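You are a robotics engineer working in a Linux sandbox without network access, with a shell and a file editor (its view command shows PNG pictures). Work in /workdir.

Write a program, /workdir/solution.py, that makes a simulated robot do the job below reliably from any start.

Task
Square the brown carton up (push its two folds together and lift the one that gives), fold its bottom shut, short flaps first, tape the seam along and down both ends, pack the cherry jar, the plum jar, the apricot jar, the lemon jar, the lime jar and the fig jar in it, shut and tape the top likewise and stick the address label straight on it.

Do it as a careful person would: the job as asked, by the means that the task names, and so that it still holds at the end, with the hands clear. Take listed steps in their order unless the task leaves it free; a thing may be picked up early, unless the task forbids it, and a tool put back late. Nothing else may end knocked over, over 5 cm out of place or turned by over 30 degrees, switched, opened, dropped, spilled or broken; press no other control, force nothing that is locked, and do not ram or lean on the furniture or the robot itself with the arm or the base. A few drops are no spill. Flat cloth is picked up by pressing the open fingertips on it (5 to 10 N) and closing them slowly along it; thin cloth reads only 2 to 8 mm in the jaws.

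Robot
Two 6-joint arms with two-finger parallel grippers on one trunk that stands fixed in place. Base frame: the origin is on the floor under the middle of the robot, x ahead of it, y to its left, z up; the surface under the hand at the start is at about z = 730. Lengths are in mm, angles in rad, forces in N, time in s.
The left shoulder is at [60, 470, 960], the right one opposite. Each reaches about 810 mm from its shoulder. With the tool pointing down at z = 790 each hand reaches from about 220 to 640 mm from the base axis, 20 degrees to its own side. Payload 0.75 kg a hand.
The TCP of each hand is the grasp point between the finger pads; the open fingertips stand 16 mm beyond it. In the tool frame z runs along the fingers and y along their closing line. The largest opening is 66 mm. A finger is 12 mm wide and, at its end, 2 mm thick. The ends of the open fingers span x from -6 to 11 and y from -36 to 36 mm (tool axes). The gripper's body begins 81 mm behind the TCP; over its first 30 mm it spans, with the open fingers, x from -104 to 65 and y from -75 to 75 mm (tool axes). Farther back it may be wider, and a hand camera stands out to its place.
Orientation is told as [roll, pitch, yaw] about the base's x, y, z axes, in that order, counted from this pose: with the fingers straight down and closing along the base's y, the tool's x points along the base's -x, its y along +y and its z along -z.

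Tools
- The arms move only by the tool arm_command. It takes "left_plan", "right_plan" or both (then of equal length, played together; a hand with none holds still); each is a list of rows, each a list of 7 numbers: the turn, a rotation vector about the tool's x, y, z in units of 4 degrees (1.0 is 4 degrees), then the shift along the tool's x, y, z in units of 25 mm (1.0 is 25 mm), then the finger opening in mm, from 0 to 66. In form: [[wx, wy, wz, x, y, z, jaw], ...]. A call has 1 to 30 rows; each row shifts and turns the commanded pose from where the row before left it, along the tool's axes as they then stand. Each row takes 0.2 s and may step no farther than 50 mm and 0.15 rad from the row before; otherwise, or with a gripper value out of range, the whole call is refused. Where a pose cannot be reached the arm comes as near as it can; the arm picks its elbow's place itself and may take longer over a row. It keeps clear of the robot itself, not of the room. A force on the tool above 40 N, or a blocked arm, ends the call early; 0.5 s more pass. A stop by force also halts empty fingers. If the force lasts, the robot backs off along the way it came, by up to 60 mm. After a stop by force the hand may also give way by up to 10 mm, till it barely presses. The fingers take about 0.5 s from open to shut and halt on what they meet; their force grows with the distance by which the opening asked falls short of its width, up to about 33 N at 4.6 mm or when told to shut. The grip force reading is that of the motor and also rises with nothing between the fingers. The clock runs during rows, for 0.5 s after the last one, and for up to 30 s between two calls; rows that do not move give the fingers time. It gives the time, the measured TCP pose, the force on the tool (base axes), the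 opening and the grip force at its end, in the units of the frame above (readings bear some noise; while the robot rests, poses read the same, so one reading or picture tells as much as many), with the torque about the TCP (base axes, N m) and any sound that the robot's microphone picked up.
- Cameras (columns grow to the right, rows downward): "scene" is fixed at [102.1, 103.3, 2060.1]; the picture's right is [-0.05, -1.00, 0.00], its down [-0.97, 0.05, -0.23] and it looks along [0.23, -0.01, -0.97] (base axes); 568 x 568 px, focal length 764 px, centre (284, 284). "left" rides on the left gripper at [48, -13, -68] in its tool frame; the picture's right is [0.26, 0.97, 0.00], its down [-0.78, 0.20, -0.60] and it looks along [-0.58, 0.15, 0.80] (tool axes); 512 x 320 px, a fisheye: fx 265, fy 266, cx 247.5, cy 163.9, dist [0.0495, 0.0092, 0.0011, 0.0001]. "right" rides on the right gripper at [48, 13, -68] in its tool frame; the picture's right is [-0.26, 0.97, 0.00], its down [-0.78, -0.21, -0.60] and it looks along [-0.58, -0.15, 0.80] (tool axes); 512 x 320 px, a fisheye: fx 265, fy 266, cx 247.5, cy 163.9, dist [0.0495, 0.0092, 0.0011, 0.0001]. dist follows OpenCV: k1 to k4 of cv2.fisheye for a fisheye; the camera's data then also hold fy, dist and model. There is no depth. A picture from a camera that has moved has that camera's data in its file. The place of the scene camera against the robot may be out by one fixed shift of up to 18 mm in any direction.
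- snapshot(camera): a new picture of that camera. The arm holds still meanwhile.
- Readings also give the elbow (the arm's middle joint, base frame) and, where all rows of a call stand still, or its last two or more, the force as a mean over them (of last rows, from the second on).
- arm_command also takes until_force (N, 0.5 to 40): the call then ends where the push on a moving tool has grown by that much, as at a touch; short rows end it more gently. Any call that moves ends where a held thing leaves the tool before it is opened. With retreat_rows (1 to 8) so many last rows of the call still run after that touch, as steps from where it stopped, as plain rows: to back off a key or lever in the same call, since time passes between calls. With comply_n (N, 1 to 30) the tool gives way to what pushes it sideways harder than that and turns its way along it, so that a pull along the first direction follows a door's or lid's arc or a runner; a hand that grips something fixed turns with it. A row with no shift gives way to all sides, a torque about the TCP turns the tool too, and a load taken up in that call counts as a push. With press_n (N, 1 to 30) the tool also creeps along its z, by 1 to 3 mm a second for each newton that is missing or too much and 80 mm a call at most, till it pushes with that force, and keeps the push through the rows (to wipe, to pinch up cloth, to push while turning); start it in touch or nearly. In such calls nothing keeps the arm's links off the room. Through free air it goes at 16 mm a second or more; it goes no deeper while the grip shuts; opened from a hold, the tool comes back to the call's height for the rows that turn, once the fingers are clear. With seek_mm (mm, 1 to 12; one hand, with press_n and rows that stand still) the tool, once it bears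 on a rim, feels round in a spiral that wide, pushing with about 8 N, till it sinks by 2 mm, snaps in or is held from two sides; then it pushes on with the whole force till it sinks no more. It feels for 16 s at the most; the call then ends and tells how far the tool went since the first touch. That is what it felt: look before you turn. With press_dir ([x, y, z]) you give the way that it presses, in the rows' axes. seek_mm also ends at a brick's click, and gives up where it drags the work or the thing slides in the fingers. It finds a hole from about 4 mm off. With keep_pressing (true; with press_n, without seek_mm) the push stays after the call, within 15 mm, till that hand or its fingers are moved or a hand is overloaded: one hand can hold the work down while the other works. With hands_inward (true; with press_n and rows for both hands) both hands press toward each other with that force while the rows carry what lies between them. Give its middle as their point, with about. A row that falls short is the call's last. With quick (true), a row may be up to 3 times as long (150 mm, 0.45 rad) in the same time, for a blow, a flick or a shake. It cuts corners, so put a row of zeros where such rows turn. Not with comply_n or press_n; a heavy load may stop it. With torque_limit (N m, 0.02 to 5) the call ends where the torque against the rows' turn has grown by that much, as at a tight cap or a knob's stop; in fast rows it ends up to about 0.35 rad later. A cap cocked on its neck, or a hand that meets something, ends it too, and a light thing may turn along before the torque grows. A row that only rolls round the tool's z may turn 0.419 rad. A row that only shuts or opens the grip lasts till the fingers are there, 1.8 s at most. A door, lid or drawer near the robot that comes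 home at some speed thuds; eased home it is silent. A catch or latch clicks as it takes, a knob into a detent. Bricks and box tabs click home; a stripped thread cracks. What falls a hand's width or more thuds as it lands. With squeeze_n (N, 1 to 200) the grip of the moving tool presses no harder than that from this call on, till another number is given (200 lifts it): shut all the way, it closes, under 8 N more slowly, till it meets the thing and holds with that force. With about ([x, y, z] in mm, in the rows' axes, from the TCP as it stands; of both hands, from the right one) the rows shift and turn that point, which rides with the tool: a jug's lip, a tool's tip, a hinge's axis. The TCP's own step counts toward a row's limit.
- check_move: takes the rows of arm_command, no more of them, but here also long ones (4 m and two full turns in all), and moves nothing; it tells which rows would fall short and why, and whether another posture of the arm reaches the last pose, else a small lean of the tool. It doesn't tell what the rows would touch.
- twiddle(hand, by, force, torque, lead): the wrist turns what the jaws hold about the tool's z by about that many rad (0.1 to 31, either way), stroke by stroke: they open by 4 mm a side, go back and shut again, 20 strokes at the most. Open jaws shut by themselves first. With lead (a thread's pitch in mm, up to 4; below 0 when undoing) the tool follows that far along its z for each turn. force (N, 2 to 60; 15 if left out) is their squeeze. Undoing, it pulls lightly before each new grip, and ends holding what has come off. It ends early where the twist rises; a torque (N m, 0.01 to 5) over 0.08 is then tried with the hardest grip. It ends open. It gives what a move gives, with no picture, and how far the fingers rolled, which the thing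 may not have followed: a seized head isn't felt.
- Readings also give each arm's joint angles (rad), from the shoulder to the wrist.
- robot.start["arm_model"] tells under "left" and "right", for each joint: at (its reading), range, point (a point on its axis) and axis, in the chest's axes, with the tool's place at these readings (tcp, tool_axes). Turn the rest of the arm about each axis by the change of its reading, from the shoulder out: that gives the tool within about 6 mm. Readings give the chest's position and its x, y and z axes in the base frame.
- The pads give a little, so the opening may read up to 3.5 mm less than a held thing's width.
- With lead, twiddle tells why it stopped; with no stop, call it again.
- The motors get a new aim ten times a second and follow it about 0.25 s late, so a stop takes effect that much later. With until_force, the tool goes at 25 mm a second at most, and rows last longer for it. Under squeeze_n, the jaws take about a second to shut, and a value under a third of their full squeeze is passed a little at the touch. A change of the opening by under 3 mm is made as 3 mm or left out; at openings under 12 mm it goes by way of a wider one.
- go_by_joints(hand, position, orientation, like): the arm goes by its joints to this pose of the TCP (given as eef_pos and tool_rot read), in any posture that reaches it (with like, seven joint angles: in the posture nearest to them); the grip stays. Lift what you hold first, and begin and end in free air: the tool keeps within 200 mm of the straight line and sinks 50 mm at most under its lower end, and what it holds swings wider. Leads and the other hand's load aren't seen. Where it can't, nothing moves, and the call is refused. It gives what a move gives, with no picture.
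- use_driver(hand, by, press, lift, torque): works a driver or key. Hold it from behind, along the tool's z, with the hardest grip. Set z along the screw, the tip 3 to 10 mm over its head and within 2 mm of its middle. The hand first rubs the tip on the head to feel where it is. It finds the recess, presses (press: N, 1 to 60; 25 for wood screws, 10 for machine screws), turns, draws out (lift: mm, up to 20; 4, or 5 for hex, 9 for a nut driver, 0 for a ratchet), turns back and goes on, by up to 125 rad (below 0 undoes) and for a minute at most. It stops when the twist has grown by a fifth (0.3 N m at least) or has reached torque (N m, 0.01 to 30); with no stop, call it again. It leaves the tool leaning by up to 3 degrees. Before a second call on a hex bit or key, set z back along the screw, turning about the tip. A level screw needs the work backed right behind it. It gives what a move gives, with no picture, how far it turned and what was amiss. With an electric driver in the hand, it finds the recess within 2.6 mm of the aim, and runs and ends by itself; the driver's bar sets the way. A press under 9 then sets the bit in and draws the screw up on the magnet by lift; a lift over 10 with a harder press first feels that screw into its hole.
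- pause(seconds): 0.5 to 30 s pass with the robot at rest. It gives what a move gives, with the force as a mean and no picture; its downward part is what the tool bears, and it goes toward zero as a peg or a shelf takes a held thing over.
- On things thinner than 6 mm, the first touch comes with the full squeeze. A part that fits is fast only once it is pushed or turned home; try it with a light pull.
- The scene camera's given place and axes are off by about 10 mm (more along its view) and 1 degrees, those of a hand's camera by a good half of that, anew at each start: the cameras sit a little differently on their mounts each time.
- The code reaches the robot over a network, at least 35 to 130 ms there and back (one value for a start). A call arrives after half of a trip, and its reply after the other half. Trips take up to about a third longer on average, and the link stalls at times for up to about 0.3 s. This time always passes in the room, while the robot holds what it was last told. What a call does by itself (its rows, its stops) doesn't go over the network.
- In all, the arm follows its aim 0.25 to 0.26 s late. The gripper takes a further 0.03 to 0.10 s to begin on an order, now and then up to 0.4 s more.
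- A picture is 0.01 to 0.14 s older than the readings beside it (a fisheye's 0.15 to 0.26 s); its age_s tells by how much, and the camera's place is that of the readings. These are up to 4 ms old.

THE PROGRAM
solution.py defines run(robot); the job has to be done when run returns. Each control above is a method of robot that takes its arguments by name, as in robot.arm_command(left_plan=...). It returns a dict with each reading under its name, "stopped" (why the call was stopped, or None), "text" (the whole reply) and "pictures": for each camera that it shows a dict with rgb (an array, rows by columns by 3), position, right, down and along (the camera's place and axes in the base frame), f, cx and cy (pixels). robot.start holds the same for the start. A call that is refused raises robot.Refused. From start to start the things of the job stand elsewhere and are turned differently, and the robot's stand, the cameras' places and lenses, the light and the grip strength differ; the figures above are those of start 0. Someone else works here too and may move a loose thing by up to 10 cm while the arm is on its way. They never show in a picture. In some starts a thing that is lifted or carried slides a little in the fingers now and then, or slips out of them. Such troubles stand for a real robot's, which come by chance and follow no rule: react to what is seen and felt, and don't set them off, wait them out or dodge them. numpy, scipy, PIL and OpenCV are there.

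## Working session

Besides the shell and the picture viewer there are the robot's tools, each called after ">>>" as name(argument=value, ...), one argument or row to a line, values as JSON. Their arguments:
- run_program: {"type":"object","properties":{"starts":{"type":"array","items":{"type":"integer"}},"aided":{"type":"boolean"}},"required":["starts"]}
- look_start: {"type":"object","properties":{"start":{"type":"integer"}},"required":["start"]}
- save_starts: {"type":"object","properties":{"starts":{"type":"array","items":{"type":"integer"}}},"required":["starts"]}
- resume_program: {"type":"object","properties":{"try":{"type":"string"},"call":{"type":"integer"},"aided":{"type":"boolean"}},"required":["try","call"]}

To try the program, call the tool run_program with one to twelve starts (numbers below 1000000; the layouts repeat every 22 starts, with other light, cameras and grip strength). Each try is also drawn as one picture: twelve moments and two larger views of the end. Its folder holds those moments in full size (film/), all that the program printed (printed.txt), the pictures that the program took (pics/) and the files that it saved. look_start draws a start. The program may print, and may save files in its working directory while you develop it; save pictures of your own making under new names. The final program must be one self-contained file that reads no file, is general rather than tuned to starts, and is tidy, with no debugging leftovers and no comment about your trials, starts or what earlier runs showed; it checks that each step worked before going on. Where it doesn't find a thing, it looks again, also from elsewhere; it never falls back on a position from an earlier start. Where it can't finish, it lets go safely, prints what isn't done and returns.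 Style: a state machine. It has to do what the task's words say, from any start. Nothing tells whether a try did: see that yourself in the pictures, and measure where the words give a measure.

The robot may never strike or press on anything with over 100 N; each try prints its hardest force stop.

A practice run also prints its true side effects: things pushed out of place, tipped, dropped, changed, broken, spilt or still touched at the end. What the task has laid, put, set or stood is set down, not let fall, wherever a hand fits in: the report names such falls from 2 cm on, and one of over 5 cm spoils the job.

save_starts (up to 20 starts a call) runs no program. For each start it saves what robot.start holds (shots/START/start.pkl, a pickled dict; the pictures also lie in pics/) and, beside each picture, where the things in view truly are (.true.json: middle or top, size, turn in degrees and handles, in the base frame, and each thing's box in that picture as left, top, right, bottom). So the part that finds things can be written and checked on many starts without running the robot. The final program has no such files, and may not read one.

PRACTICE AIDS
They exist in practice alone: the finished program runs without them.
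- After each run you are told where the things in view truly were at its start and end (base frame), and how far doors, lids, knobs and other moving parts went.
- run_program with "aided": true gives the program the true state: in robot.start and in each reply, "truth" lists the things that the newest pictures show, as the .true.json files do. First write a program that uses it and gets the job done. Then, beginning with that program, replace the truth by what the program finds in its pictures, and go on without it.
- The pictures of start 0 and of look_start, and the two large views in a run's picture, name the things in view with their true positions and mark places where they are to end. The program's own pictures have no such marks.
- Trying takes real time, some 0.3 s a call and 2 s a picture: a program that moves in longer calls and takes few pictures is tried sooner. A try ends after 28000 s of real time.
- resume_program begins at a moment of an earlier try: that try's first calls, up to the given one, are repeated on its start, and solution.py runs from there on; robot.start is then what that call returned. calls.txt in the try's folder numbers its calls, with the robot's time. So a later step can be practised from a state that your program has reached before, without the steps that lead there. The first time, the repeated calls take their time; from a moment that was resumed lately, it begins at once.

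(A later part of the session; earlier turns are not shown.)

View /workdir/v/a.png

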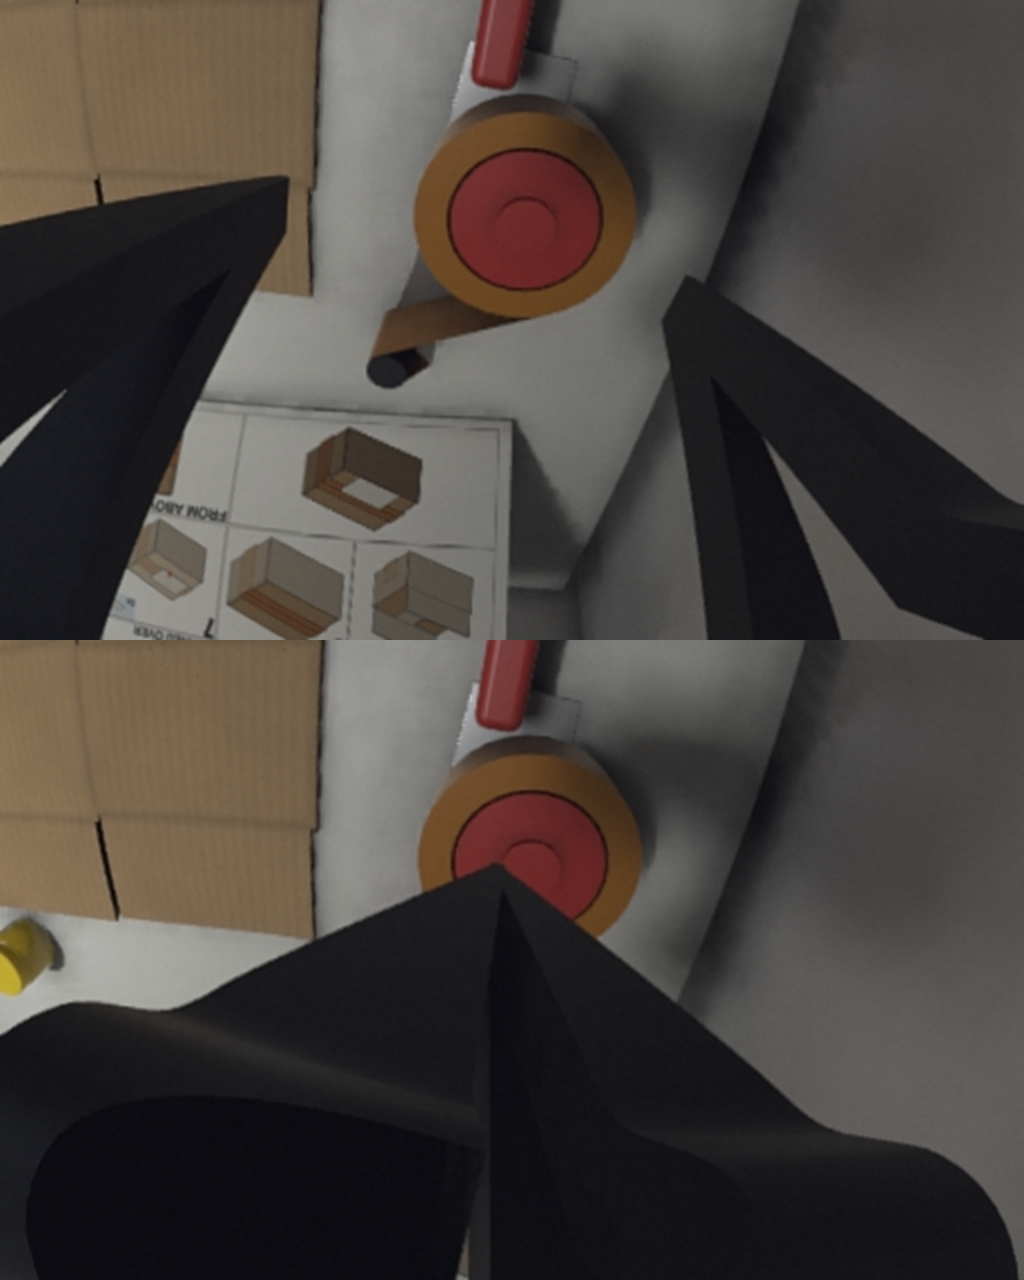

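```bash
cd /workdir; cat > dev/lib.py <<'EOF'
import math, time, pickle
import numpy as np, cv2
from scipy.spatial.transform import Rotation as Rot

TABLE = 730.0
DOWN = np.diag([-1.0, 1.0, -1.0])
X, Y, Z = np.eye(3)
SIDE = {'left': 1.0, 'right': -1.0}
def vec(*a): return np.array(a, float)
def unit(v): v = np.asarray(v, float); return v / np.linalg.norm(v)
def turn(axis, deg): return Rot.from_rotvec(unit(axis) * math.radians(deg)).as_matrix()
def pose(p, R=DOWN):
    T = np.eye(4); T[:3, :3] = R; T[:3, 3] = p; return T
def inv(T): return pose(-T[:3, :3].T @ T[:3, 3], T[:3, :3].T)
def apply(T, p): return np.asarray(p, float) @ T[:3, :3].T + T[:3, 3]
def shifted(T, d): return pose(T[:3, 3] + d, T[:3, :3])
def about(p, axis, deg):
    R = turn(axis, deg); return pose(np.asarray(p) - R @ p, R)
def aim(z, y):
    z = unit(z); y = unit(np.asarray(y, float) - z * np.dot(y, z)); return np.column_stack([np.cross(y, z), y, z])
def rotvec(R): return Rot.from_matrix(R).as_rotvec()
def blend(A, B, t):
    return pose(A[:3, 3] + t * (B[:3, 3] - A[:3, 3]), A[:3, :3] @ Rot.from_rotvec(t * rotvec(A[:3, :3].T @ B[:3, :3])).as_matrix())
def gap(A, B): return np.linalg.norm(A[:3, 3] - B[:3, 3]), np.linalg.norm(rotvec(A[:3, :3].T @ B[:3, :3]))

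LIM = np.array([[-3.054, 3.054], [-1.815, 1.2217], [0.035, 3.1067], [-3.054, 3.054], [-1.8326, 2.199], [-3.054, 3.054]])
UP, FORE, HAND, BEND = 305.94, 300.0, 200.0, 0.1974
def fk(side, q):
    s = SIDE[side]; sh = vec(60, 470 * s, 960)
    R = turn(Z, -s * math.degrees(q[0]))
    el = sh + R @ turn(Y, math.degrees(q[1] + BEND)) @ Z * UP
    R = R @ turn(Y, math.degrees(q[1] + q[2]))
    wr = el + R @ Z * FORE
    R = R @ turn(Z, -s * math.degrees(q[3])) @ turn(Y, math.degrees(q[4])) @ turn(Z, -s * math.degrees(q[5]))
    return pose(wr + R @ Z * HAND, R), el, wr
def ik(side, T, flip=False):
    s = SIDE[side]; w = T[:3, 3] - HAND * T[:3, 2] - vec(60, 470 * s, 960)
    d = np.linalg.norm(w)
    if d > UP + FORE - 0.01: return None
    az = math.atan2(w[1], w[0])
    a = math.atan2(math.hypot(w[0], w[1]), w[2]) - math.acos((UP ** 2 + d ** 2 - FORE ** 2) / (2 * UP * d))
    e = math.pi - math.acos((UP ** 2 + FORE ** 2 - d ** 2) / (2 * UP * FORE))
    M = (turn(Z, math.degrees(az)) @ turn(Y, math.degrees(a + e))).T @ T[:3, :3]
    k = -1.0 if flip else 1.0
    return np.array([-s * az, a - BEND, e + BEND, -s * math.atan2(k * M[1, 2], k * M[0, 2]), k * math.acos(np.clip(M[2, 2], -1, 1)), -s * math.atan2(k * M[2, 1], -k * M[2, 0])])
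def margin(q): return -9 if q is None else float(np.min(np.minimum(q - LIM[:, 0], LIM[:, 1] - q)))

CAM = {'left': pose([48, -13, -68], np.column_stack([unit([0.26, 0.97, 0]), unit([-0.78, 0.2, -0.6]), unit([-0.58, 0.15, 0.8])])),
       'right': pose([48, 13, -68], np.column_stack([unit([-0.26, 0.97, 0]), unit([-0.78, -0.21, -0.6]), unit([-0.58, -0.15, 0.8])]))}
for _T in CAM.values(): _T[:3, :3] = Rot.from_matrix(_T[:3, :3]).as_matrix()
def view_pose(side, target, direction, dist, right):
    z = unit(direction); x = unit(np.asarray(right, float) - z * np.dot(right, z))
    return pose(np.asarray(target) - dist * z, np.column_stack([x, np.cross(z, x), z])) @ inv(CAM[side])

class Rig:
    def __init__(self, robot):
        self.robot = robot; self.r = robot.start; self.n = 0
        self.cmd = {s: self.at(s) for s in SIDE}
        self.jaw = {s: (66.0 if self.r[s + '_finger_gap'] > 64 else 0.0 if self.r[s + '_finger_force'] > 5 else self.r[s + '_finger_gap']) for s in SIDE}
        self.truth = {}; self.take(robot.start)
    def take(self, r):
        if 'time' in r: self.r = r
        if 'truth' in r: self.truth = {t['name'].replace('brown carton ', ''): t for t in r['truth']}
        return r
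    def at(self, s):
        return pose(self.r[s + '_eef_pos'], Rot.from_euler('xyz', self.r[s + '_tool_rot']).as_matrix() @ DOWN)
    def force(self, s): return np.array(self.r.get(s + '_mean force', self.r[s + '_force']))
    def q(self, s): return np.delete(self.r[s + '_joint angles'], 2)
    def snap(self, c):
        return self.take(self.robot.snapshot(camera=c))['pictures'][c]
    def steps(self, A, B, mm, rad):
        d, a = gap(A, B); return max(1, math.ceil(max(d / mm, a / rad) - 1e-6))
    def move(self, left=None, right=None, mm=40.0, rad=0.14, jaw=None, hold=0, **opt):
        goal = {s: ([g] if isinstance(g, np.ndarray) else list(g)) for s, g in (('left', left), ('right', right)) if g is not None}
        n = max(map(len, goal.values()))
        for s, g in goal.items(): g += [g[-1]] * (n - len(g))
        for s in goal:
            if jaw is not None: self.jaw[s] = jaw.get(s, self.jaw[s]) if isinstance(jaw, dict) else jaw
        path = {s: [self.cmd[s]] for s in goal}
        for i in range(n):
            k = max(self.steps(path[s][-1], goal[s][i], mm, rad) for s in goal)
            for s in goal:
                A = path[s][-1]; path[s] += [blend(A, goal[s][i], (j + 1) / k) for j in range(k)]
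        for s in goal: path[s] += [path[s][-1]] * hold
        total = len(path[next(iter(goal))]) - 1
        for a in range(0, total, 30):
            plan = {}
            for s in goal:
                P = path[s][a:a + 31]; rows = []
                for A, B in zip(P, P[1:]):
                    D = inv(A) @ B
                    rows.append([*(np.degrees(rotvec(D[:3, :3])) / 4), *(D[:3, 3] / 25), self.jaw[s]])
                plan[s + '_plan'] = np.round(rows, 5).tolist(); self.cmd[s] = P[-1]
            r = self.take(self.robot.arm_command(**plan, **opt)); self.n += 1
            if r['stopped']:
                print('  stopped:', r['stopped'])
                for s in goal: self.cmd[s] = self.at(s)
                break
        return r
    def grip(self, s, w, **opt): return self.move(**{s: self.cmd[s]}, jaw=w, **opt)
    def joints(self, s, T, like=None):
        kw = {} if like is None else {'like': np.insert(like, 2, 0).tolist()}
        r = self.take(self.robot.go_by_joints(hand=s, position=T[:3, 3].tolist(), orientation=Rot.from_matrix(T[:3, :3] @ DOWN.T).as_euler('xyz').tolist(), **kw))
        self.cmd[s] = T.copy(); return r
    def log(self, tag, sides='left right', parts=True):
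        t = f"[{self.r['time']:.0f}] {tag}"
        for s in sides.split():
            A = self.at(s)
            t += f" | {s[0].upper()} {np.round(A[:3,3]).astype(int).tolist()} e{np.round(A[:3,3]-self.cmd[s][:3,3]).astype(int).tolist()} {math.degrees(gap(A,self.cmd[s])[1]):.1f}d F{np.round(self.force(s)).astype(int).tolist()} g{self.r[s+'_finger_gap']:.0f}"
        if parts: t += '\n      ' + self.parts()
        print(t)
    def parts(self):
        o = []
        for k, v in self.truth.items():
            if 'now' in v: o.append(''.join(w[0] for w in k.replace('back', 'k').split()[:-1]) + f"={v['now']:.0f}")
            elif k in ('brown carton', 'inside', 'red tape gun'): o.append(f"{k.split()[-1]}{[int(x) for x in v.get('centre', v.get('top'))]}y{v['yaw']:.0f}t{v.get('tilt','')}")
        return ' '.join(sorted(o))
EOF
cat > dev/mk.sh <<'EOF'
#!/bin/bash
cd /workdir; cat dev/lib.py "$@" > solution.py; python3 -m py_compile solution.py
EOF
chmod +x dev/mk.sh
cat > dev/sheet.py <<'EOF'
import sys, glob, os
from PIL import Image, ImageDraw
# usage: sheet.py run cols scale [names...]   (names: picture numbers / prefixes)
run=sorted(glob.glob(f'/workdir/runs/{sys.argv[1]}*'))[-1]; cols=int(sys.argv[2]); sc=float(sys.argv[3])
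fs=sorted(glob.glob(run+'/pics/*.png'))
if len(sys.argv)>4:
    fs=[f for a in sys.argv[4:] for f in fs if a in os.path.basename(f)]
else: fs=[f for f in fs if not os.path.basename(f).startswith('000')]
ims=[Image.open(f).convert('RGB') for f in fs]
w=int(512*sc); h=int(max(i.size[1]*512/i.size[0] for i in ims)*sc)
W=Image.new('RGB',(w*cols,h*((len(ims)+cols-1)//cols)))
for k,(f,i) in enumerate(zip(fs,ims)):
    i=i.resize((w,int(i.size[1]*w/i.size[0])),Image.LANCZOS).point(lambda v:255*(v/255)**0.75); ImageDraw.Draw(i).text((3,3),os.path.basename(f)[:-4],fill=(255,255,0))
    W.paste(i,(w*(k%cols),h*(k//cols)))
W.save('/workdir/v/a.png'); print(run,W.size,len(ims))
EOF
cd dev; python3 -c "
from lib import *
import pickle
for s in (0,3,14):
  st=pickle.load(open(f'../shots/{s}/start.pkl','rb'))
  for h in SIDE:
    q=np.delete(st[h+'_joint angles'],2); T=pose(st[h+'_eef_pos'],Rot.from_euler('xyz',st[h+'_tool_rot']).as_matrix()@DOWN)
    print(gap(fk(h,q)[0],T), np.round(ik(h,T)-q,3))
    p=st['pictures'][h]; C=inv(T)@pose(p['position'],np.column_stack([p['right'],p['down'],p['along']])); print(np.round(C[:3].T.ravel(),3), p['f'],p['fy'],p['cx'],p['cy'])
"
```

```text
(np.float64(0.9649740439384978), np.float64(0.0020716461226797855)) [ 0.    -0.003  0.002 -0.001  0.     0.002]
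[  0.257   0.967  -0.     -0.776   0.206  -0.596  -0.576   0.153   0.803
  48.106 -12.629 -67.26 ] 265.0 266.0 247.5 163.9
(np.float64(1.0427724876494495), np.float64(0.0010419049919171547)) [ 0.    -0.001 -0.001 -0.     0.002  0.   ]
[ -0.255   0.967   0.     -0.776  -0.205  -0.597  -0.577  -0.152   0.802
  48.244  12.324 -68.878] 265.0 266.0 247.5 163.9
(np.float64(0.9298353420934865), np.float64(0.002211187857214263)) [-0.    -0.002 -0.    -0.001  0.002  0.002]
[ 2.5700e-01  9.6700e-01  1.0000e-03 -7.7400e-01  2.0700e-01 -5.9800e-01
 -5.7800e-01  1.5300e-01  8.0200e-01  4.7340e+01 -1.2965e+01 -6.7049e+01] 265.0 266.0 247.5 163.9
(np.float64(0.2959409537257983), np.float64(0.0021314200107366817)) [ 0.001 -0.    -0.    -0.002 -0.001  0.001]
[ -0.255   0.967  -0.     -0.776  -0.205  -0.597  -0.577  -0.152   0.802
  47.22   12.264 -69.217] 265.0 266.0 247.5 163.9
(np.float64(0.6657887713323696), np.float64(0.002607549656967554)) [ 0.001 -0.002  0.001 -0.001 -0.001  0.001]
[ 2.5700e-01  9.6700e-01 -1.0000e-03 -7.7600e-01  2.0600e-01 -5.9600e-01
 -5.7600e-01  1.5300e-01  8.0300e-01  4.7148e+01 -1.2021e+01 -6.7457e+01] 265.0 266.0 247.5 163.9
(np.float64(0.47831448773304047), np.float64(0.003305295633498053)) [-0.001 -0.002  0.002  0.002 -0.001  0.002]
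[-2.5600e-01  9.6700e-01  1.0000e-03 -7.7700e-01 -2.0500e-01 -5.9600e-01
 -5.7500e-01 -1.5400e-01  8.0300e-01  4.7556e+01  1.2972e+01 -6.9159e+01] 265.0 266.0 247.5 163.9
```

```bash
cd /workdir; cat > dev/e1.py <<'EOF'
def run(robot):
    g = Rig(robot)
    def look(ls, rs):
        kw = {}
        for s, a in (('left', ls), ('right', rs)):
            if a is not None:
                kw[s] = view_pose(s, *a) if len(a) == 4 and not isinstance(a, np.ndarray) else a
                print(s, np.round(kw[s][:3, 3]), ik(s, kw[s]))
        g.move(**kw, hold=2); g.log('look', parts=False)
        for s, a in (('left', ls), ('right', rs)):
            if a is not None and not isinstance(a, np.ndarray): g.snap(s)
    look((vec(440, 460, 760), -Z, 260, Y), (vec(610, -114, 800), -Z + 0.3 * X, 170, Y))
    look((vec(540, 430, 760), -Z + .2 * X, 150, Y), (vec(580, -120, 790), vec(1, 0, -0.7), 170, Y))
    look((vec(530, 430, 760), vec(0.3, 1, -1), 170, vec(-1, 0, 0)), (vec(590, -120, 790), vec(0.3, 1, -0.6), 190, vec(-1, 0, 0)))
    g.move(left=pose([400, 400, 950]), right=pose([450, -200, 950]))
    look((vec(540, 440, 760), vec(0.3, -1, -1), 170, vec(1, 0, 0)), None)
    look((vec(330, 460, 760), vec(0.2, -1, -1), 200, vec(1, 0, 0)), None)
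    g.move(left=pose([400, 400, 950]))
    look((vec(400, 0, 960), vec(0, -1, 0), 200, vec(1, 0, 0)), pose([400, 0, 900]))
    look(None, pose([400, 0, 900], turn(Z, 90) @ DOWN)); g.snap('left')
    g.grip('right', 0, hold=3); g.snap('left'); g.snap('right')
EOF
dev/mk.sh dev/e1.py
```

```text
(no output)
```

>>> run_program(
  starts=[0],
)

```text
start 0: the program ran to its end; ended at 29 s after 22 calls; force stops 0; side effects: none; picture: runs/004_start0/film.png
truly, at the start (base frame, mm): cherry jar middle [352.0, -91.0, 753.0], turned 42.0 degrees; brown carton inside top [357.0, 255.0, 808.0], turned -90.0 degrees; plum jar middle [296.0, -181.0, 753.0], turned 144.0 degrees; apricot jar middle [512.0, -121.0, 753.0], turned -179.0 degrees; lemon jar middle [577.0, 97.0, 753.0], turned -28.0 degrees; lime jar middle [504.0, -38.0, 753.0], turned -81.0 degrees; fig jar middle [438.0, -191.0, 753.0], turned 176.0 degrees; address label middle [624.0, -114.0, 805.0], turned -76.0 degrees; brown carton back wall middle [406.0, 105.0, 741.0], turned to 178.0 degrees (shut 90.0, open 0.0); brown carton back bottom flap middle [312.0, 105.0, 741.0], turned to 0.0 degrees (shut 90.0, open 0.0); brown carton right wall middle [406.0, 75.0, 734.0], turned to 2.0 degrees (shut 90.0, open 0.0); brown carton right bottom flap middle [316.0, 75.0, 734.0], turned to -0.0 degrees (shut 90.0, open 0.0); brown carton back top flap middle [500.0, 105.0, 741.0], turned to 0.0 degrees (shut 90.0, open 0.0); brown carton left wall middle [407.0, 285.0, 738.0], turned to 2.0 degrees (shut 90.0, open 0.0); brown carton front bottom flap middle [313.0, 255.0, 732.0], turned to 0.0 degrees (shut 90.0, open 0.0); brown carton left bottom flap middle [317.0, 285.0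, 738.0], turned to 0.0 degrees (shut 90.0, open 0.0)
truly, at the end (base frame, mm): cherry jar middle [352.0, -91.0, 753.0], turned 42.0 degrees; brown carton inside top [357.0, 255.0, 808.0], turned -90.0 degrees; plum jar middle [296.0, -181.0, 753.0], turned 144.0 degrees; apricot jar middle [512.0, -121.0, 753.0], turned -179.0 degrees; lemon jar middle [577.0, 97.0, 753.0], turned -28.0 degrees; lime jar middle [504.0, -38.0, 753.0], turned -81.0 degrees; fig jar middle [438.0, -191.0, 753.0], turned 176.0 degrees; address label middle [624.0, -114.0, 805.0], turned -76.0 degrees; brown carton right bottom flap middle [316.0, 75.0, 734.0], turned to -0.0 degrees (shut 90.0, open 0.0); brown carton back wall middle [406.0, 105.0, 741.0], turned to 178.0 degrees (shut 90.0, open 0.0); brown carton back bottom flap middle [312.0, 105.0, 741.0], turned to 0.0 degrees (shut 90.0, open 0.0); brown carton back top flap middle [500.0, 105.0, 741.0], turned to 0.0 degrees (shut 90.0, open 0.0); label feeder middle [649.0, -108.0, 767.0], turned -76.0 degrees; brown carton front top flap middle [501.0, 255.0, 732.0], turned to 0.0 degrees (shut 90.0, open 0.0); brown carton front bottom flap middle [313.0, 255.0, 732.0], turned to 0.0 degrees (shut 90.0, open 0.0); brown carton left wall middle [407.0, 285.0, 738.0], turned to 2.0 degrees (shut 90.0, open 0.0)
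truly, parts that move: brown carton back wall turns from 90 (shut) to 0 (open) degrees: 178 at the start, 178 to 178 on the way, 178 at the end; brown carton back bottom flap turns from 90 (shut) to 0 (open) degrees: 0 at the start, 0 to 0 on the way, 0 at the end; brown carton right wall turns from 90 (shut) to 0 (open) degrees: 2 at the start, 2 to 2 on the way, 2 at the end; brown carton right bottom flap turns from 90 (shut) to 0 (open) degrees: -0 at the start, -0 to -0 on the way, -0 at the end; brown carton back top flap turns from 90 (shut) to 0 (open) degrees: 0 at the start, 0 to 0 on the way, 0 at the end; brown carton left wall turns from 90 (shut) to 0 (open) degrees: 2 at the start, 2 to 2 on the way, 2 at the end; brown carton front bottom flap turns from 90 (shut) to 0 (open) degrees: 0 at the start, 0 to 0 on the way, 0 at the end; brown carton left bottom flap turns from 90 (shut) to 0 (open) degrees: 0 at the start, 0 to 0 on the way, 0 at the end
left [439. 460. 936.] [ 0.01914759  0.56498913  1.29397867  0.01274254  1.92407726 -0.23706259]
right [ 585. -114.  882.] None
[2] look | L [418, 345, 949] e[-22, -116, 13] 15.1d F[-5, 2, -2] g66 | R [482, -124, 952] e[-103, -10, 70] 10.2d F[-5, -3, 0] g66
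left [526. 430. 824.] [ 0.07150435  0.88555223  1.01975331  0.03138619  1.67938866 -0.18882251]
right [ 509. -120.  839.] [ 0.73603629  0.72898812  1.23650817 -0.26350175  0.95408907  0.60476059]
[4] look | L [531, 328, 860] e[5, -103, 36] 14.4d F[-8, 2, 1] g66 | R [412, -126, 883] e[-97, -6, 45] 9.3d F[4, 5, -1] g66
left [512. 370. 819.] [ 0.29256661  0.50234693  1.71163903 -0.23996168  0.81803681  1.62394837]
right [ 564. -208.  842.] [ 0.38927594  0.66706254  1.36733741  0.36198023  0.80058768 -1.46434568]
[8] look | L [524, 269, 842] e[12, -102, 23] 13.8d F[-2, 1, -1] g66 | R [456, -217, 897] e[-108, -9, 55] 9.2d F[3, 3, -2] g66
left [523. 500. 819.] [-0.1301259   0.49155048  1.73071891  0.21674029  0.78152419 -1.96395904]
[15] look | L [522, 396, 855] e[-1, -104, 36] 14.7d F[-6, 0, 1] g66 | R [331, -196, 990] e[-119, 4, 40] 9.5d F[1, 1, -3] g66
left [314. 542. 840.] [-0.40455129 -0.02439836  2.43856167  0.26930255  0.69625094 -2.34438194]
[17] look | L [312, 418, 822] e[-2, -123, -19] 14.2d F[4, -1, -2] g66 | R [331, -196, 991] e[-119, 4, 41] 9.5d F[1, 1, -3] g66
left [400. 116. 959.] [ 0.51796377  0.26077993  1.85510882  1.15640106  0.86438773 -2.04225943]
right [400.   0. 900.] [0.94453489 0.96383209 0.54635465 0.         1.63140591 0.94453489]
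[24] look | L [406, 12, 954] e[6, -103, -5] 15.8d F[-6, 3, 1] g66 | R [311, -2, 944] e[-89, -2, 44] 10.0d F[-4, -9, -2] g66
right [400.   0. 900.] [ 0.94453489  0.96383209  0.54635465  0.          1.63140591 -0.62626144]
  stopped: stopped in row 10 (right hand): the arm was blocked (hand on the other arm); the commanded pose is now the measured one
[27] look | L [411, 16, 954] e[10, -100, -5] 16.1d F[0, 1, -1] g66 | R [343, -23, 940] e[0, 0, 0] 0.0d F[-2, -4, 0] g66
```

```bash
cd /workdir; python3 dev/sheet.py 0 3 1.2
```

```text
/workdir/runs/004_start0 (1842, 1536) 12
```

View /workdir/v/a.png

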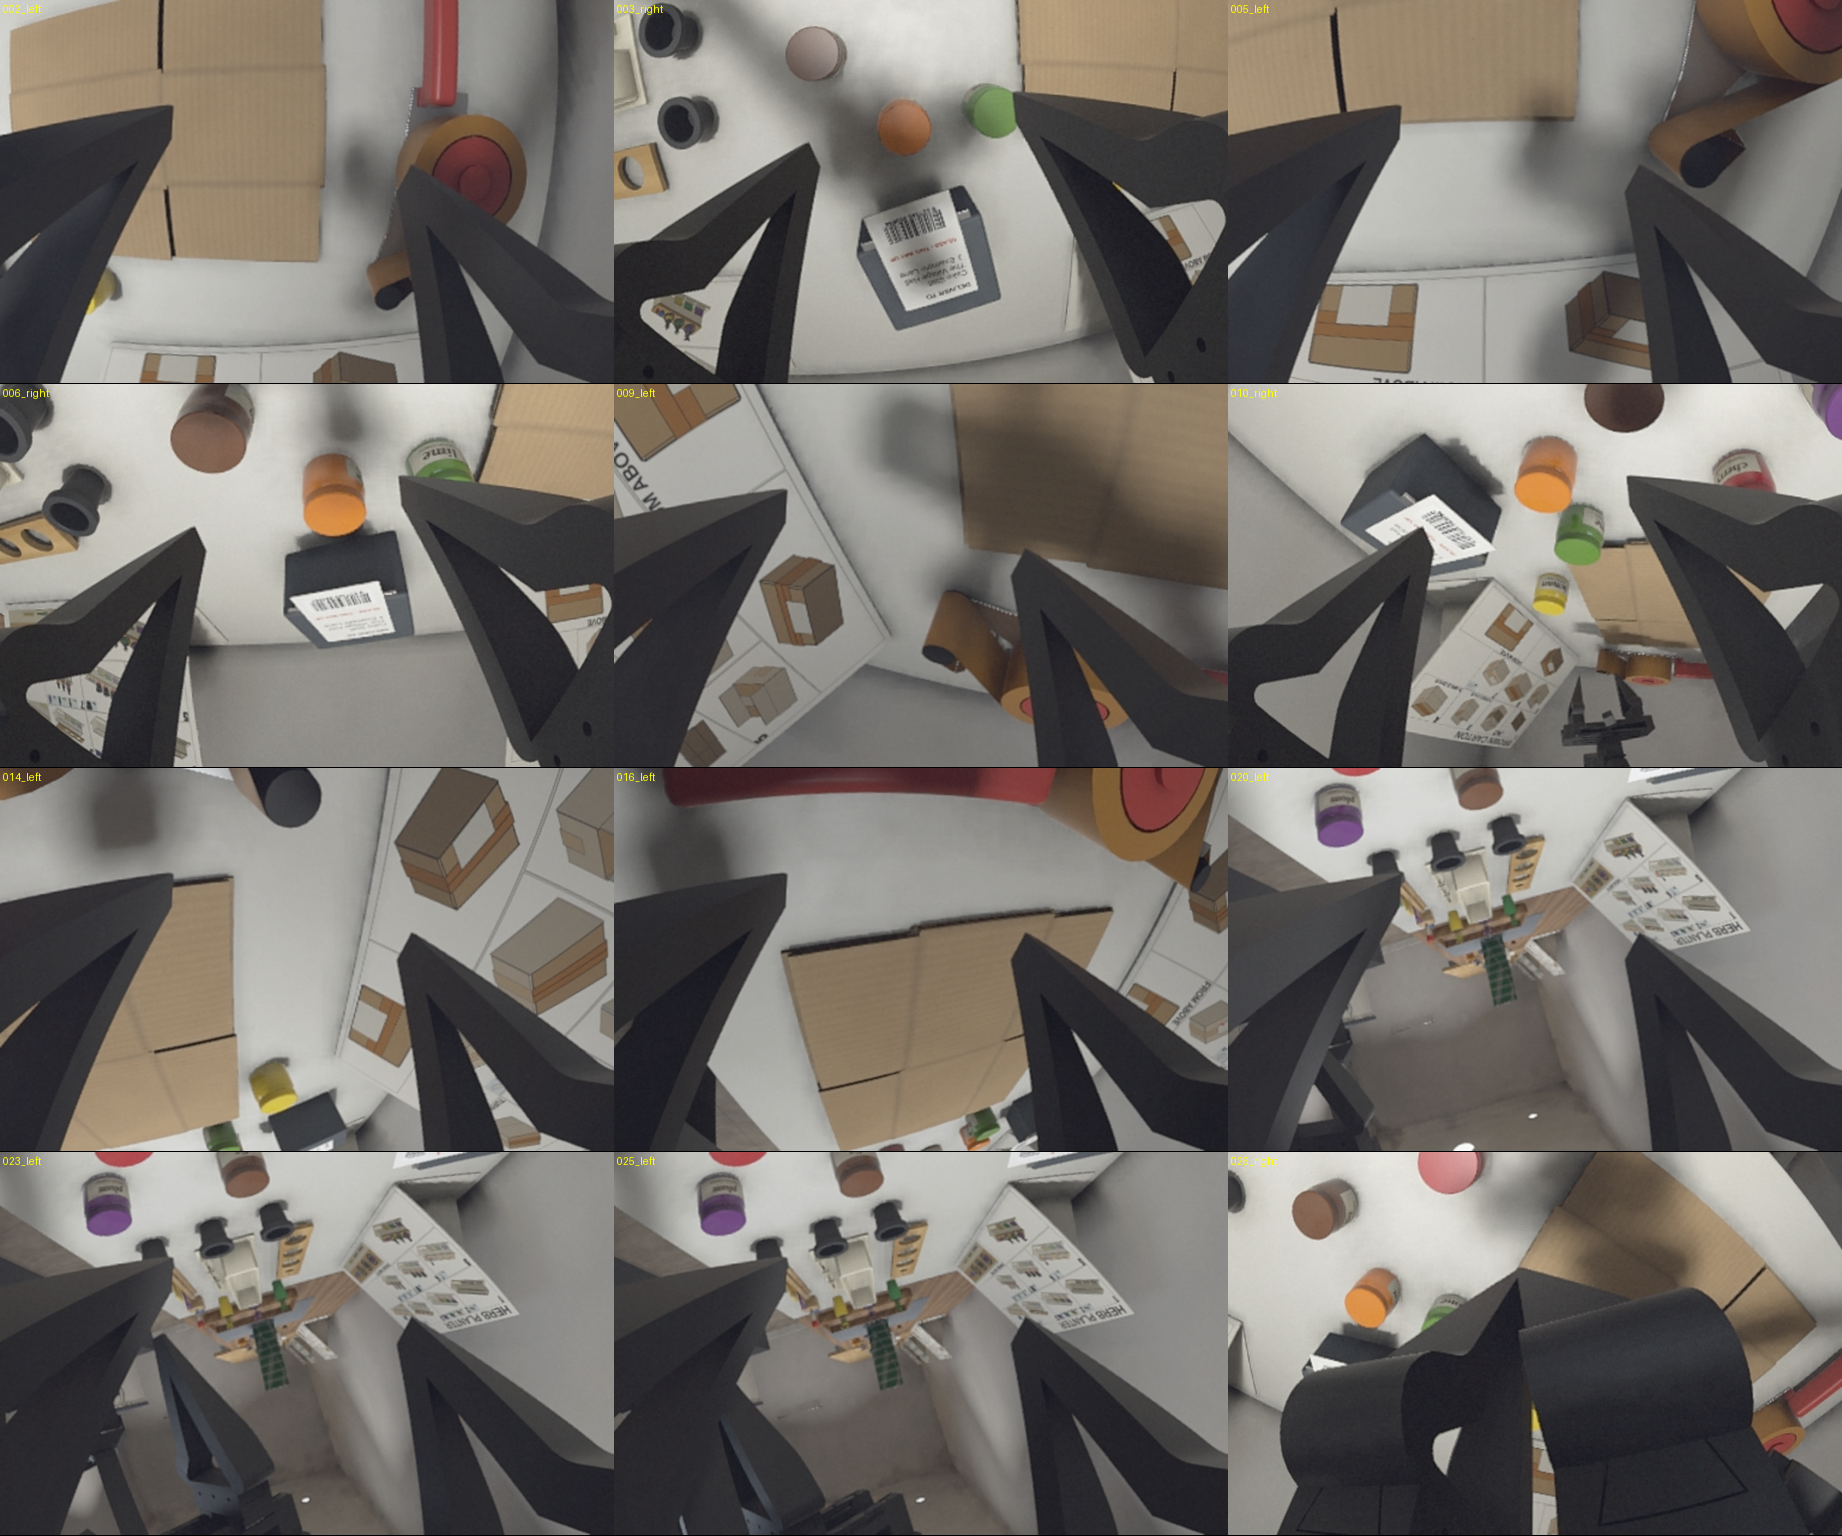

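```bash
cd /workdir; cat > dev/e1.py <<'EOF'
def extra(r):
    print([l for l in r['text'].split('\n') if not l.startswith(('left_', 'right_', 'chest', 'time'))], [k for k in r if not k.startswith(('left_', 'right_', 'chest', 'time'))])
def run(robot):
    g = Rig(robot)
    def chk(s, T):
        D = inv(g.cmd[s]) @ T
        return robot.check_move(**{s + '_plan': [[*(np.degrees(rotvec(D[:3, :3])) / 4), *(D[:3, 3] / 25), 66]]})['text']
    for yaw in (0, 90, -90, 170):
      for a in (10, 20, 30, 40, 50):
        T = pose([400, 470, 950], turn(Y, a) @ turn(Z, yaw) @ DOWN)
        print(yaw, a, np.round(ik('left', T), 2), chk('left', T)[:200])
    T = view_pose('left', vec(440, 460, 760), -Z, 260, Y)
    extra(g.move(left=T, hold=2)); g.log('a'); print(g.q('left'))
EOF
dev/mk.sh dev/e1.py
```

```text
(no output)
```

>>> run_program(
  starts=[0],
)

```text
start 0: the program ran to its end; ended at 5 s after 21 calls; force stops 0; side effects: none; picture: runs/005_start0/film.png
truly, at the start (base frame, mm): cherry jar middle [352.0, -91.0, 753.0], turned 42.0 degrees; brown carton inside top [357.0, 255.0, 808.0], turned -90.0 degrees; plum jar middle [296.0, -181.0, 753.0], turned 144.0 degrees; apricot jar middle [512.0, -121.0, 753.0], turned -179.0 degrees; lemon jar middle [577.0, 97.0, 753.0], turned -28.0 degrees; lime jar middle [504.0, -38.0, 753.0], turned -81.0 degrees; fig jar middle [438.0, -191.0, 753.0], turned 176.0 degrees; address label middle [624.0, -114.0, 805.0], turned -76.0 degrees; brown carton back wall middle [406.0, 105.0, 741.0], turned to 178.0 degrees (shut 90.0, open 0.0); brown carton back bottom flap middle [312.0, 105.0, 741.0], turned to 0.0 degrees (shut 90.0, open 0.0); brown carton right wall middle [406.0, 75.0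, 734.0], turned to 2.0 degrees (shut 90.0, open 0.0); brown carton right bottom flap middle [316.0, 75.0, 734.0], turned to -0.0 degrees (shut 90.0, open 0.0); brown carton back top flap middle [500.0, 105.0, 741.0], turned to 0.0 degrees (shut 90.0, open 0.0); brown carton left wall middle [407.0, 285.0, 738.0], turned to 2.0 degrees (shut 90.0, open 0.0); brown carton front bottom flap middle [313.0, 255.0, 732.0], turned to 0.0 degrees (shut 90.0, open 0.0); brown carton left bottom flap middle [317.0, 285.0, 738.0], turned to 0.0 degrees (shut 90.0, open 0.0)
truly, at the end (base frame, mm): cherry jar middle [352.0, -91.0, 753.0], turned 42.0 degrees; brown carton inside top [357.0, 255.0, 808.0], turned -90.0 degrees; plum jar middle [296.0, -181.0, 753.0], turned 144.0 degrees; apricot jar middle [512.0, -121.0, 753.0], turned -179.0 degrees; lemon jar middle [577.0, 97.0, 753.0], turned -28.0 degrees; lime jar middle [504.0, -38.0, 753.0], turned -81.0 degrees; fig jar middle [438.0, -191.0, 753.0], turned 176.0 degrees; address label middle [624.0, -114.0, 805.0], turned -76.0 degrees; red tape gun middle [409.0, 472.0, 759.0], turned -2.0 degrees; brown carton left wall middle [407.0, 285.0, 738.0], turned to 2.0 degrees (shut 90.0, open 0.0); brown carton left top flap middle [497.0, 285.0, 738.0], turned to 0.0 degrees (shut 90.0, open 0.0); brown carton left bottom flap middle [317.0, 285.0, 738.0], turned to 0.0 degrees (shut 90.0, open 0.0); brown carton front top flap middle [501.0, 255.0, 732.0], turned to 0.0 degrees (shut 90.0, open 0.0); brown carton front bottom flap middle [313.0, 255.0, 732.0], turned to 0.0 degrees (shut 90.0, open 0.0); growing cup middle [295.0, -335.0, 752.0], turned -90.0 degrees; carton leaflet middle [743.0, 306.0, 863.0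], turned -84.0 degrees
truly, parts that move: brown carton back wall turns from 90 (shut) to 0 (open) degrees: 178 at the start, 178 to 178 on the way, 178 at the end; brown carton back bottom flap turns from 90 (shut) to 0 (open) degrees: 0 at the start, 0 to 0 on the way, 0 at the end; brown carton right wall turns from 90 (shut) to 0 (open) degrees: 2 at the start, 2 to 2 on the way, 2 at the end; brown carton right bottom flap turns from 90 (shut) to 0 (open) degrees: -0 at the start, -0 to -0 on the way, -0 at the end; brown carton back top flap turns from 90 (shut) to 0 (open) degrees: 0 at the start, 0 to 0 on the way, 0 at the end; brown carton left wall turns from 90 (shut) to 0 (open) degrees: 2 at the start, 2 to 2 on the way, 2 at the end; brown carton front bottom flap turns from 90 (shut) to 0 (open) degrees: 0 at the start, 0 to 0 on the way, 0 at the end; brown carton left bottom flap turns from 90 (shut) to 0 (open) degrees: 0 at the start, 0 to 0 on the way, 0 at the end
0 10 [-0.    0.11  1.81 -0.    1.39 -0.  ] every row is in reach
0 20 [-0.    0.23  1.69 -0.    1.58 -0.  ] every row is in reach
0 30 [-0.    0.34  1.57 -0.    1.76 -0.  ] every row is in reach
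0 40 [-0.    0.45  1.46 -0.    1.93 -0.  ] every row is in reach
0 50 [-0.    0.57  1.35 -0.    2.09 -0.  ] every row is in reach
90 10 [-0.    0.11  1.81 -0.    1.39  1.57] every row is in reach
90 20 [-0.    0.23  1.69 -0.    1.58  1.57] every row is in reach
90 30 [-0.    0.34  1.57 -0.    1.76  1.57] every row is in reach
90 40 [-0.    0.45  1.46 -0.    1.93  1.57] every row is in reach
90 50 [-0.    0.57  1.35 -0.    2.09  1.57] every row is in reach
-90 10 [-0.    0.11  1.81 -0.    1.39 -1.57] every row is in reach
-90 20 [-0.    0.23  1.69 -0.    1.58 -1.57] every row is in reach
-90 30 [-0.    0.34  1.57 -0.    1.76 -1.57] every row is in reach
-90 40 [-0.    0.45  1.46 -0.    1.93 -1.57] every row is in reach
-90 50 [-0.    0.57  1.35 -0.    2.09 -1.57] every row is in reach
170 10 [-0.    0.11  1.81 -0.    1.39  2.97] every row is in reach
170 20 [-0.    0.23  1.69 -0.    1.58  2.97] every row is in reach
170 30 [-0.    0.34  1.57 -0.    1.76  2.97] every row is in reach
170 40 [-0.    0.45  1.46 -0.    1.93  2.97] every row is in reach
170 50 [-0.    0.57  1.35 -0.    2.09  2.97] every row is in reach
["left joints allow a turn about the tool's z of: [2.793, -3.316]"] ['stopped', 'text', "left joints allow a turn about the tool's z of", 'pictures']
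[5] a | L [437, 459, 939] e[-2, -2, 3] 0.7d F[-8, 0, -1] g66 | R [324, -144, 1049] e[0, 0, 0] 0.1d F[-1, -1, -1] g66
      
[ 0.017  0.555  1.3    0.023  1.925 -0.243]
```

```bash
cd /workdir; python3 - <<'EOF'
s=open('dev/lib.py').read()
s=s.replace("""        total = len(path[next(iter(goal))]) - 1
""","""        total = len(path[next(iter(goal))]) - 1
        for s in goal:
            for T in path[s]:
                if max(margin(ik(s, T)), margin(ik(s, T, True))) < 0:
                    print('  !! out of reach', s, np.round(T[:3, 3]), ik(s, T)); break
""")
s=s.replace("""            if r['stopped']:
                print('  stopped:', r['stopped'])
""","""            odd = [l for l in r['text'].split('\\n') if not l.startswith(('left_', 'right_', 'chest', 'time', 'left joints allow', 'right joints allow'))]
            if odd: print('  note:', odd)
            if r['stopped'] or any('short' in l for l in odd):
""")
open('dev/lib.py','w').write(s)
EOF
cat > dev/e1.py <<'EOF'
def run(robot):
    g = Rig(robot)
    def look(ls, rs):
        kw = {}
        for s, a in (('left', ls), ('right', rs)):
            if a is not None:
                kw[s] = view_pose(s, *a) if len(a) == 4 and not isinstance(a, np.ndarray) else a
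        g.move(**kw, hold=2); g.log('look', parts=False)
        for s, a in (('left', ls), ('right', rs)):
            if a is not None and not isinstance(a, np.ndarray): g.snap(s)
    look((vec(440, 460, 760), -Z, 260, Y), (vec(580, -120, 790), vec(1, 0.3, -0.6), 170, Y))
    look((vec(540, 430, 760), -Z + .2 * X, 150, Y), (vec(570, -120, 790), vec(0.3, 1, -0.5), 190, vec(-1, 0, 0)))
    look((vec(530, 430, 760), vec(0.3, 1, -1), 170, vec(-1, 0, 0)), pose([300, -300, 950]))
    g.move(left=pose([400, 400, 950]))
    look((vec(540, 440, 760), vec(0.3, -1, -1), 170, vec(1, 0, 0)), None)
    look((vec(330, 460, 760), vec(0.2, -1, -1), 200, vec(1, 0, 0)), None)
    g.move(left=pose([400, 400, 950]))
    look((vec(350, -50, 930), vec(0, -1, 0), 260, vec(1, 0, 0)), pose([350, -50, 900]))
    look(None, pose([350, -50, 900], turn(Z, 90) @ DOWN)); g.snap('left')
    g.grip('right', 0, hold=3); g.snap('left')
EOF
dev/mk.sh dev/e1.py
```

```text
(no output)
```

>>> run_program(
  starts=[0],
  aided=true,
)

```text
start 0: the program ran to its end; ended at 31 s after 20 calls; force stops 0; side effects: none; picture: runs/006_start0/film.png
truly, at the start (base frame, mm): cherry jar middle [352.0, -91.0, 753.0], turned 42.0 degrees; brown carton inside top [357.0, 255.0, 808.0], turned -90.0 degrees; plum jar middle [296.0, -181.0, 753.0], turned 144.0 degrees; apricot jar middle [512.0, -121.0, 753.0], turned -179.0 degrees; lemon jar middle [577.0, 97.0, 753.0], turned -28.0 degrees; lime jar middle [504.0, -38.0, 753.0], turned -81.0 degrees; fig jar middle [438.0, -191.0, 753.0], turned 176.0 degrees; address label middle [624.0, -114.0, 805.0], turned -76.0 degrees; brown carton back wall middle [406.0, 105.0, 741.0], turned to 178.0 degrees (shut 90.0, open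 0.0); brown carton back bottom flap middle [312.0, 105.0, 741.0], turned to 0.0 degrees (shut 90.0, open 0.0); brown carton right wall middle [406.0, 75.0, 734.0], turned to 2.0 degrees (shut 90.0, open 0.0); brown carton right bottom flap middle [316.0, 75.0, 734.0], turned to -0.0 degrees (shut 90.0, open 0.0); brown carton back top flap middle [500.0, 105.0, 741.0], turned to 0.0 degrees (shut 90.0, open 0.0); brown carton left wall middle [407.0, 285.0, 738.0], turned to 2.0 degrees (shut 90.0, open 0.0); brown carton front bottom flap middle [313.0, 255.0, 732.0], turned to 0.0 degrees (shut 90.0, open 0.0); brown carton left bottom flap middle [317.0, 285.0, 738.0], turned to 0.0 degrees (shut 90.0, open 0.0)
truly, at the end (base frame, mm): cherry jar middle [352.0, -91.0, 753.0], turned 42.0 degrees; brown carton inside top [357.0, 255.0, 808.0], turned -90.0 degrees; plum jar middle [296.0, -181.0, 753.0], turned 144.0 degrees; apricot jar middle [512.0, -121.0, 753.0], turned -179.0 degrees; lemon jar middle [577.0, 97.0, 753.0], turned -28.0 degrees; lime jar middle [504.0, -38.0, 753.0], turned -81.0 degrees; fig jar middle [438.0, -191.0, 753.0], turned 176.0 degrees; address label middle [624.0, -114.0, 805.0], turned -76.0 degrees; brown carton back bottom flap middle [312.0, 105.0, 741.0], turned to 0.0 degrees (shut 90.0, open 0.0); brown carton back wall middle [406.0, 105.0, 741.0], turned to 178.0 degrees (shut 90.0, open 0.0); brown carton right bottom flap middle [316.0, 75.0, 734.0], turned to -0.0 degrees (shut 90.0, open 0.0); brown carton right wall middle [406.0, 75.0, 734.0], turned to 2.0 degrees (shut 90.0, open 0.0); brown carton front bottom flap middle [313.0, 255.0, 732.0], turned to 0.0 degrees (shut 90.0, open 0.0); brown carton back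 top flap middle [500.0, 105.0, 741.0], turned to 0.0 degrees (shut 90.0, open 0.0); brown carton right top flap middle [496.0, 75.0, 734.0], turned to -0.0 degrees (shut 90.0, open 0.0); brown carton left bottom flap middle [317.0, 285.0, 738.0], turned to 0.0 degrees (shut 90.0, open 0.0)
truly, parts that move: brown carton back wall turns from 90 (shut) to 0 (open) degrees: 178 at the start, 178 to 178 on the way, 178 at the end; brown carton back bottom flap turns from 90 (shut) to 0 (open) degrees: 0 at the start, 0 to 0 on the way, 0 at the end; brown carton right wall turns from 90 (shut) to 0 (open) degrees: 2 at the start, 2 to 2 on the way, 2 at the end; brown carton right bottom flap turns from 90 (shut) to 0 (open) degrees: -0 at the start, -0 to -0 on the way, -0 at the end; brown carton back top flap turns from 90 (shut) to 0 (open) degrees: 0 at the start, 0 to 0 on the way, 0 at the end; brown carton left wall turns from 90 (shut) to 0 (open) degrees: 2 at the start, 2 to 2 on the way, 2 at the end; brown carton front bottom flap turns from 90 (shut) to 0 (open) degrees: 0 at the start, 0 to 0 on the way, 0 at the end; brown carton left bottom flap turns from 90 (shut) to 0 (open) degrees: 0 at the start, 0 to 0 on the way, 0 at the end
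[3] look | L [437, 458, 939] e[-2, -2, 3] 0.7d F[-8, 0, -1] g66 | R [504, -142, 835] e[-5, 0, 3] 0.4d F[-4, -4, 1] g66
[6] look | L [526, 427, 826] e[0, -3, 2] 0.7d F[-6, 0, 1] g66 | R [540, -209, 837] e[-3, 3, 2] 0.6d F[-6, -2, 1] g66
[10] look | L [510, 369, 807] e[-2, -1, -12] 1.6d F[7, -2, -3] g66 | R [301, -298, 947] e[1, 2, -3] 0.3d F[4, 2, -1] g66
[16] look | L [521, 497, 821] e[-2, -3, 2] 0.9d F[-6, -1, 1] g66 | R [300, -299, 947] e[0, 1, -3] 0.4d F[4, 2, -1] g66
[18] look | L [318, 538, 837] e[4, -3, -3] 1.2d F[4, 2, -3] g66 | R [300, -299, 947] e[0, 1, -3] 0.2d F[3, 2, -1] g66
[26] look | L [349, 129, 932] e[-1, 3, 3] 0.4d F[-5, 3, 1] g66 | R [349, -51, 904] e[-1, -1, 4] 0.5d F[-4, -6, -1] g66
[29] look | L [350, 128, 933] e[-1, 3, 4] 0.5d F[-3, 2, 1] g66 | R [350, -49, 903] e[0, 1, 3] 0.3d F[-2, -3, 1] g66
```

```bash
cd /workdir; python3 dev/sheet.py 0 3 1.2
```

```text
/workdir/runs/006_start0 (1842, 1536) 10
```

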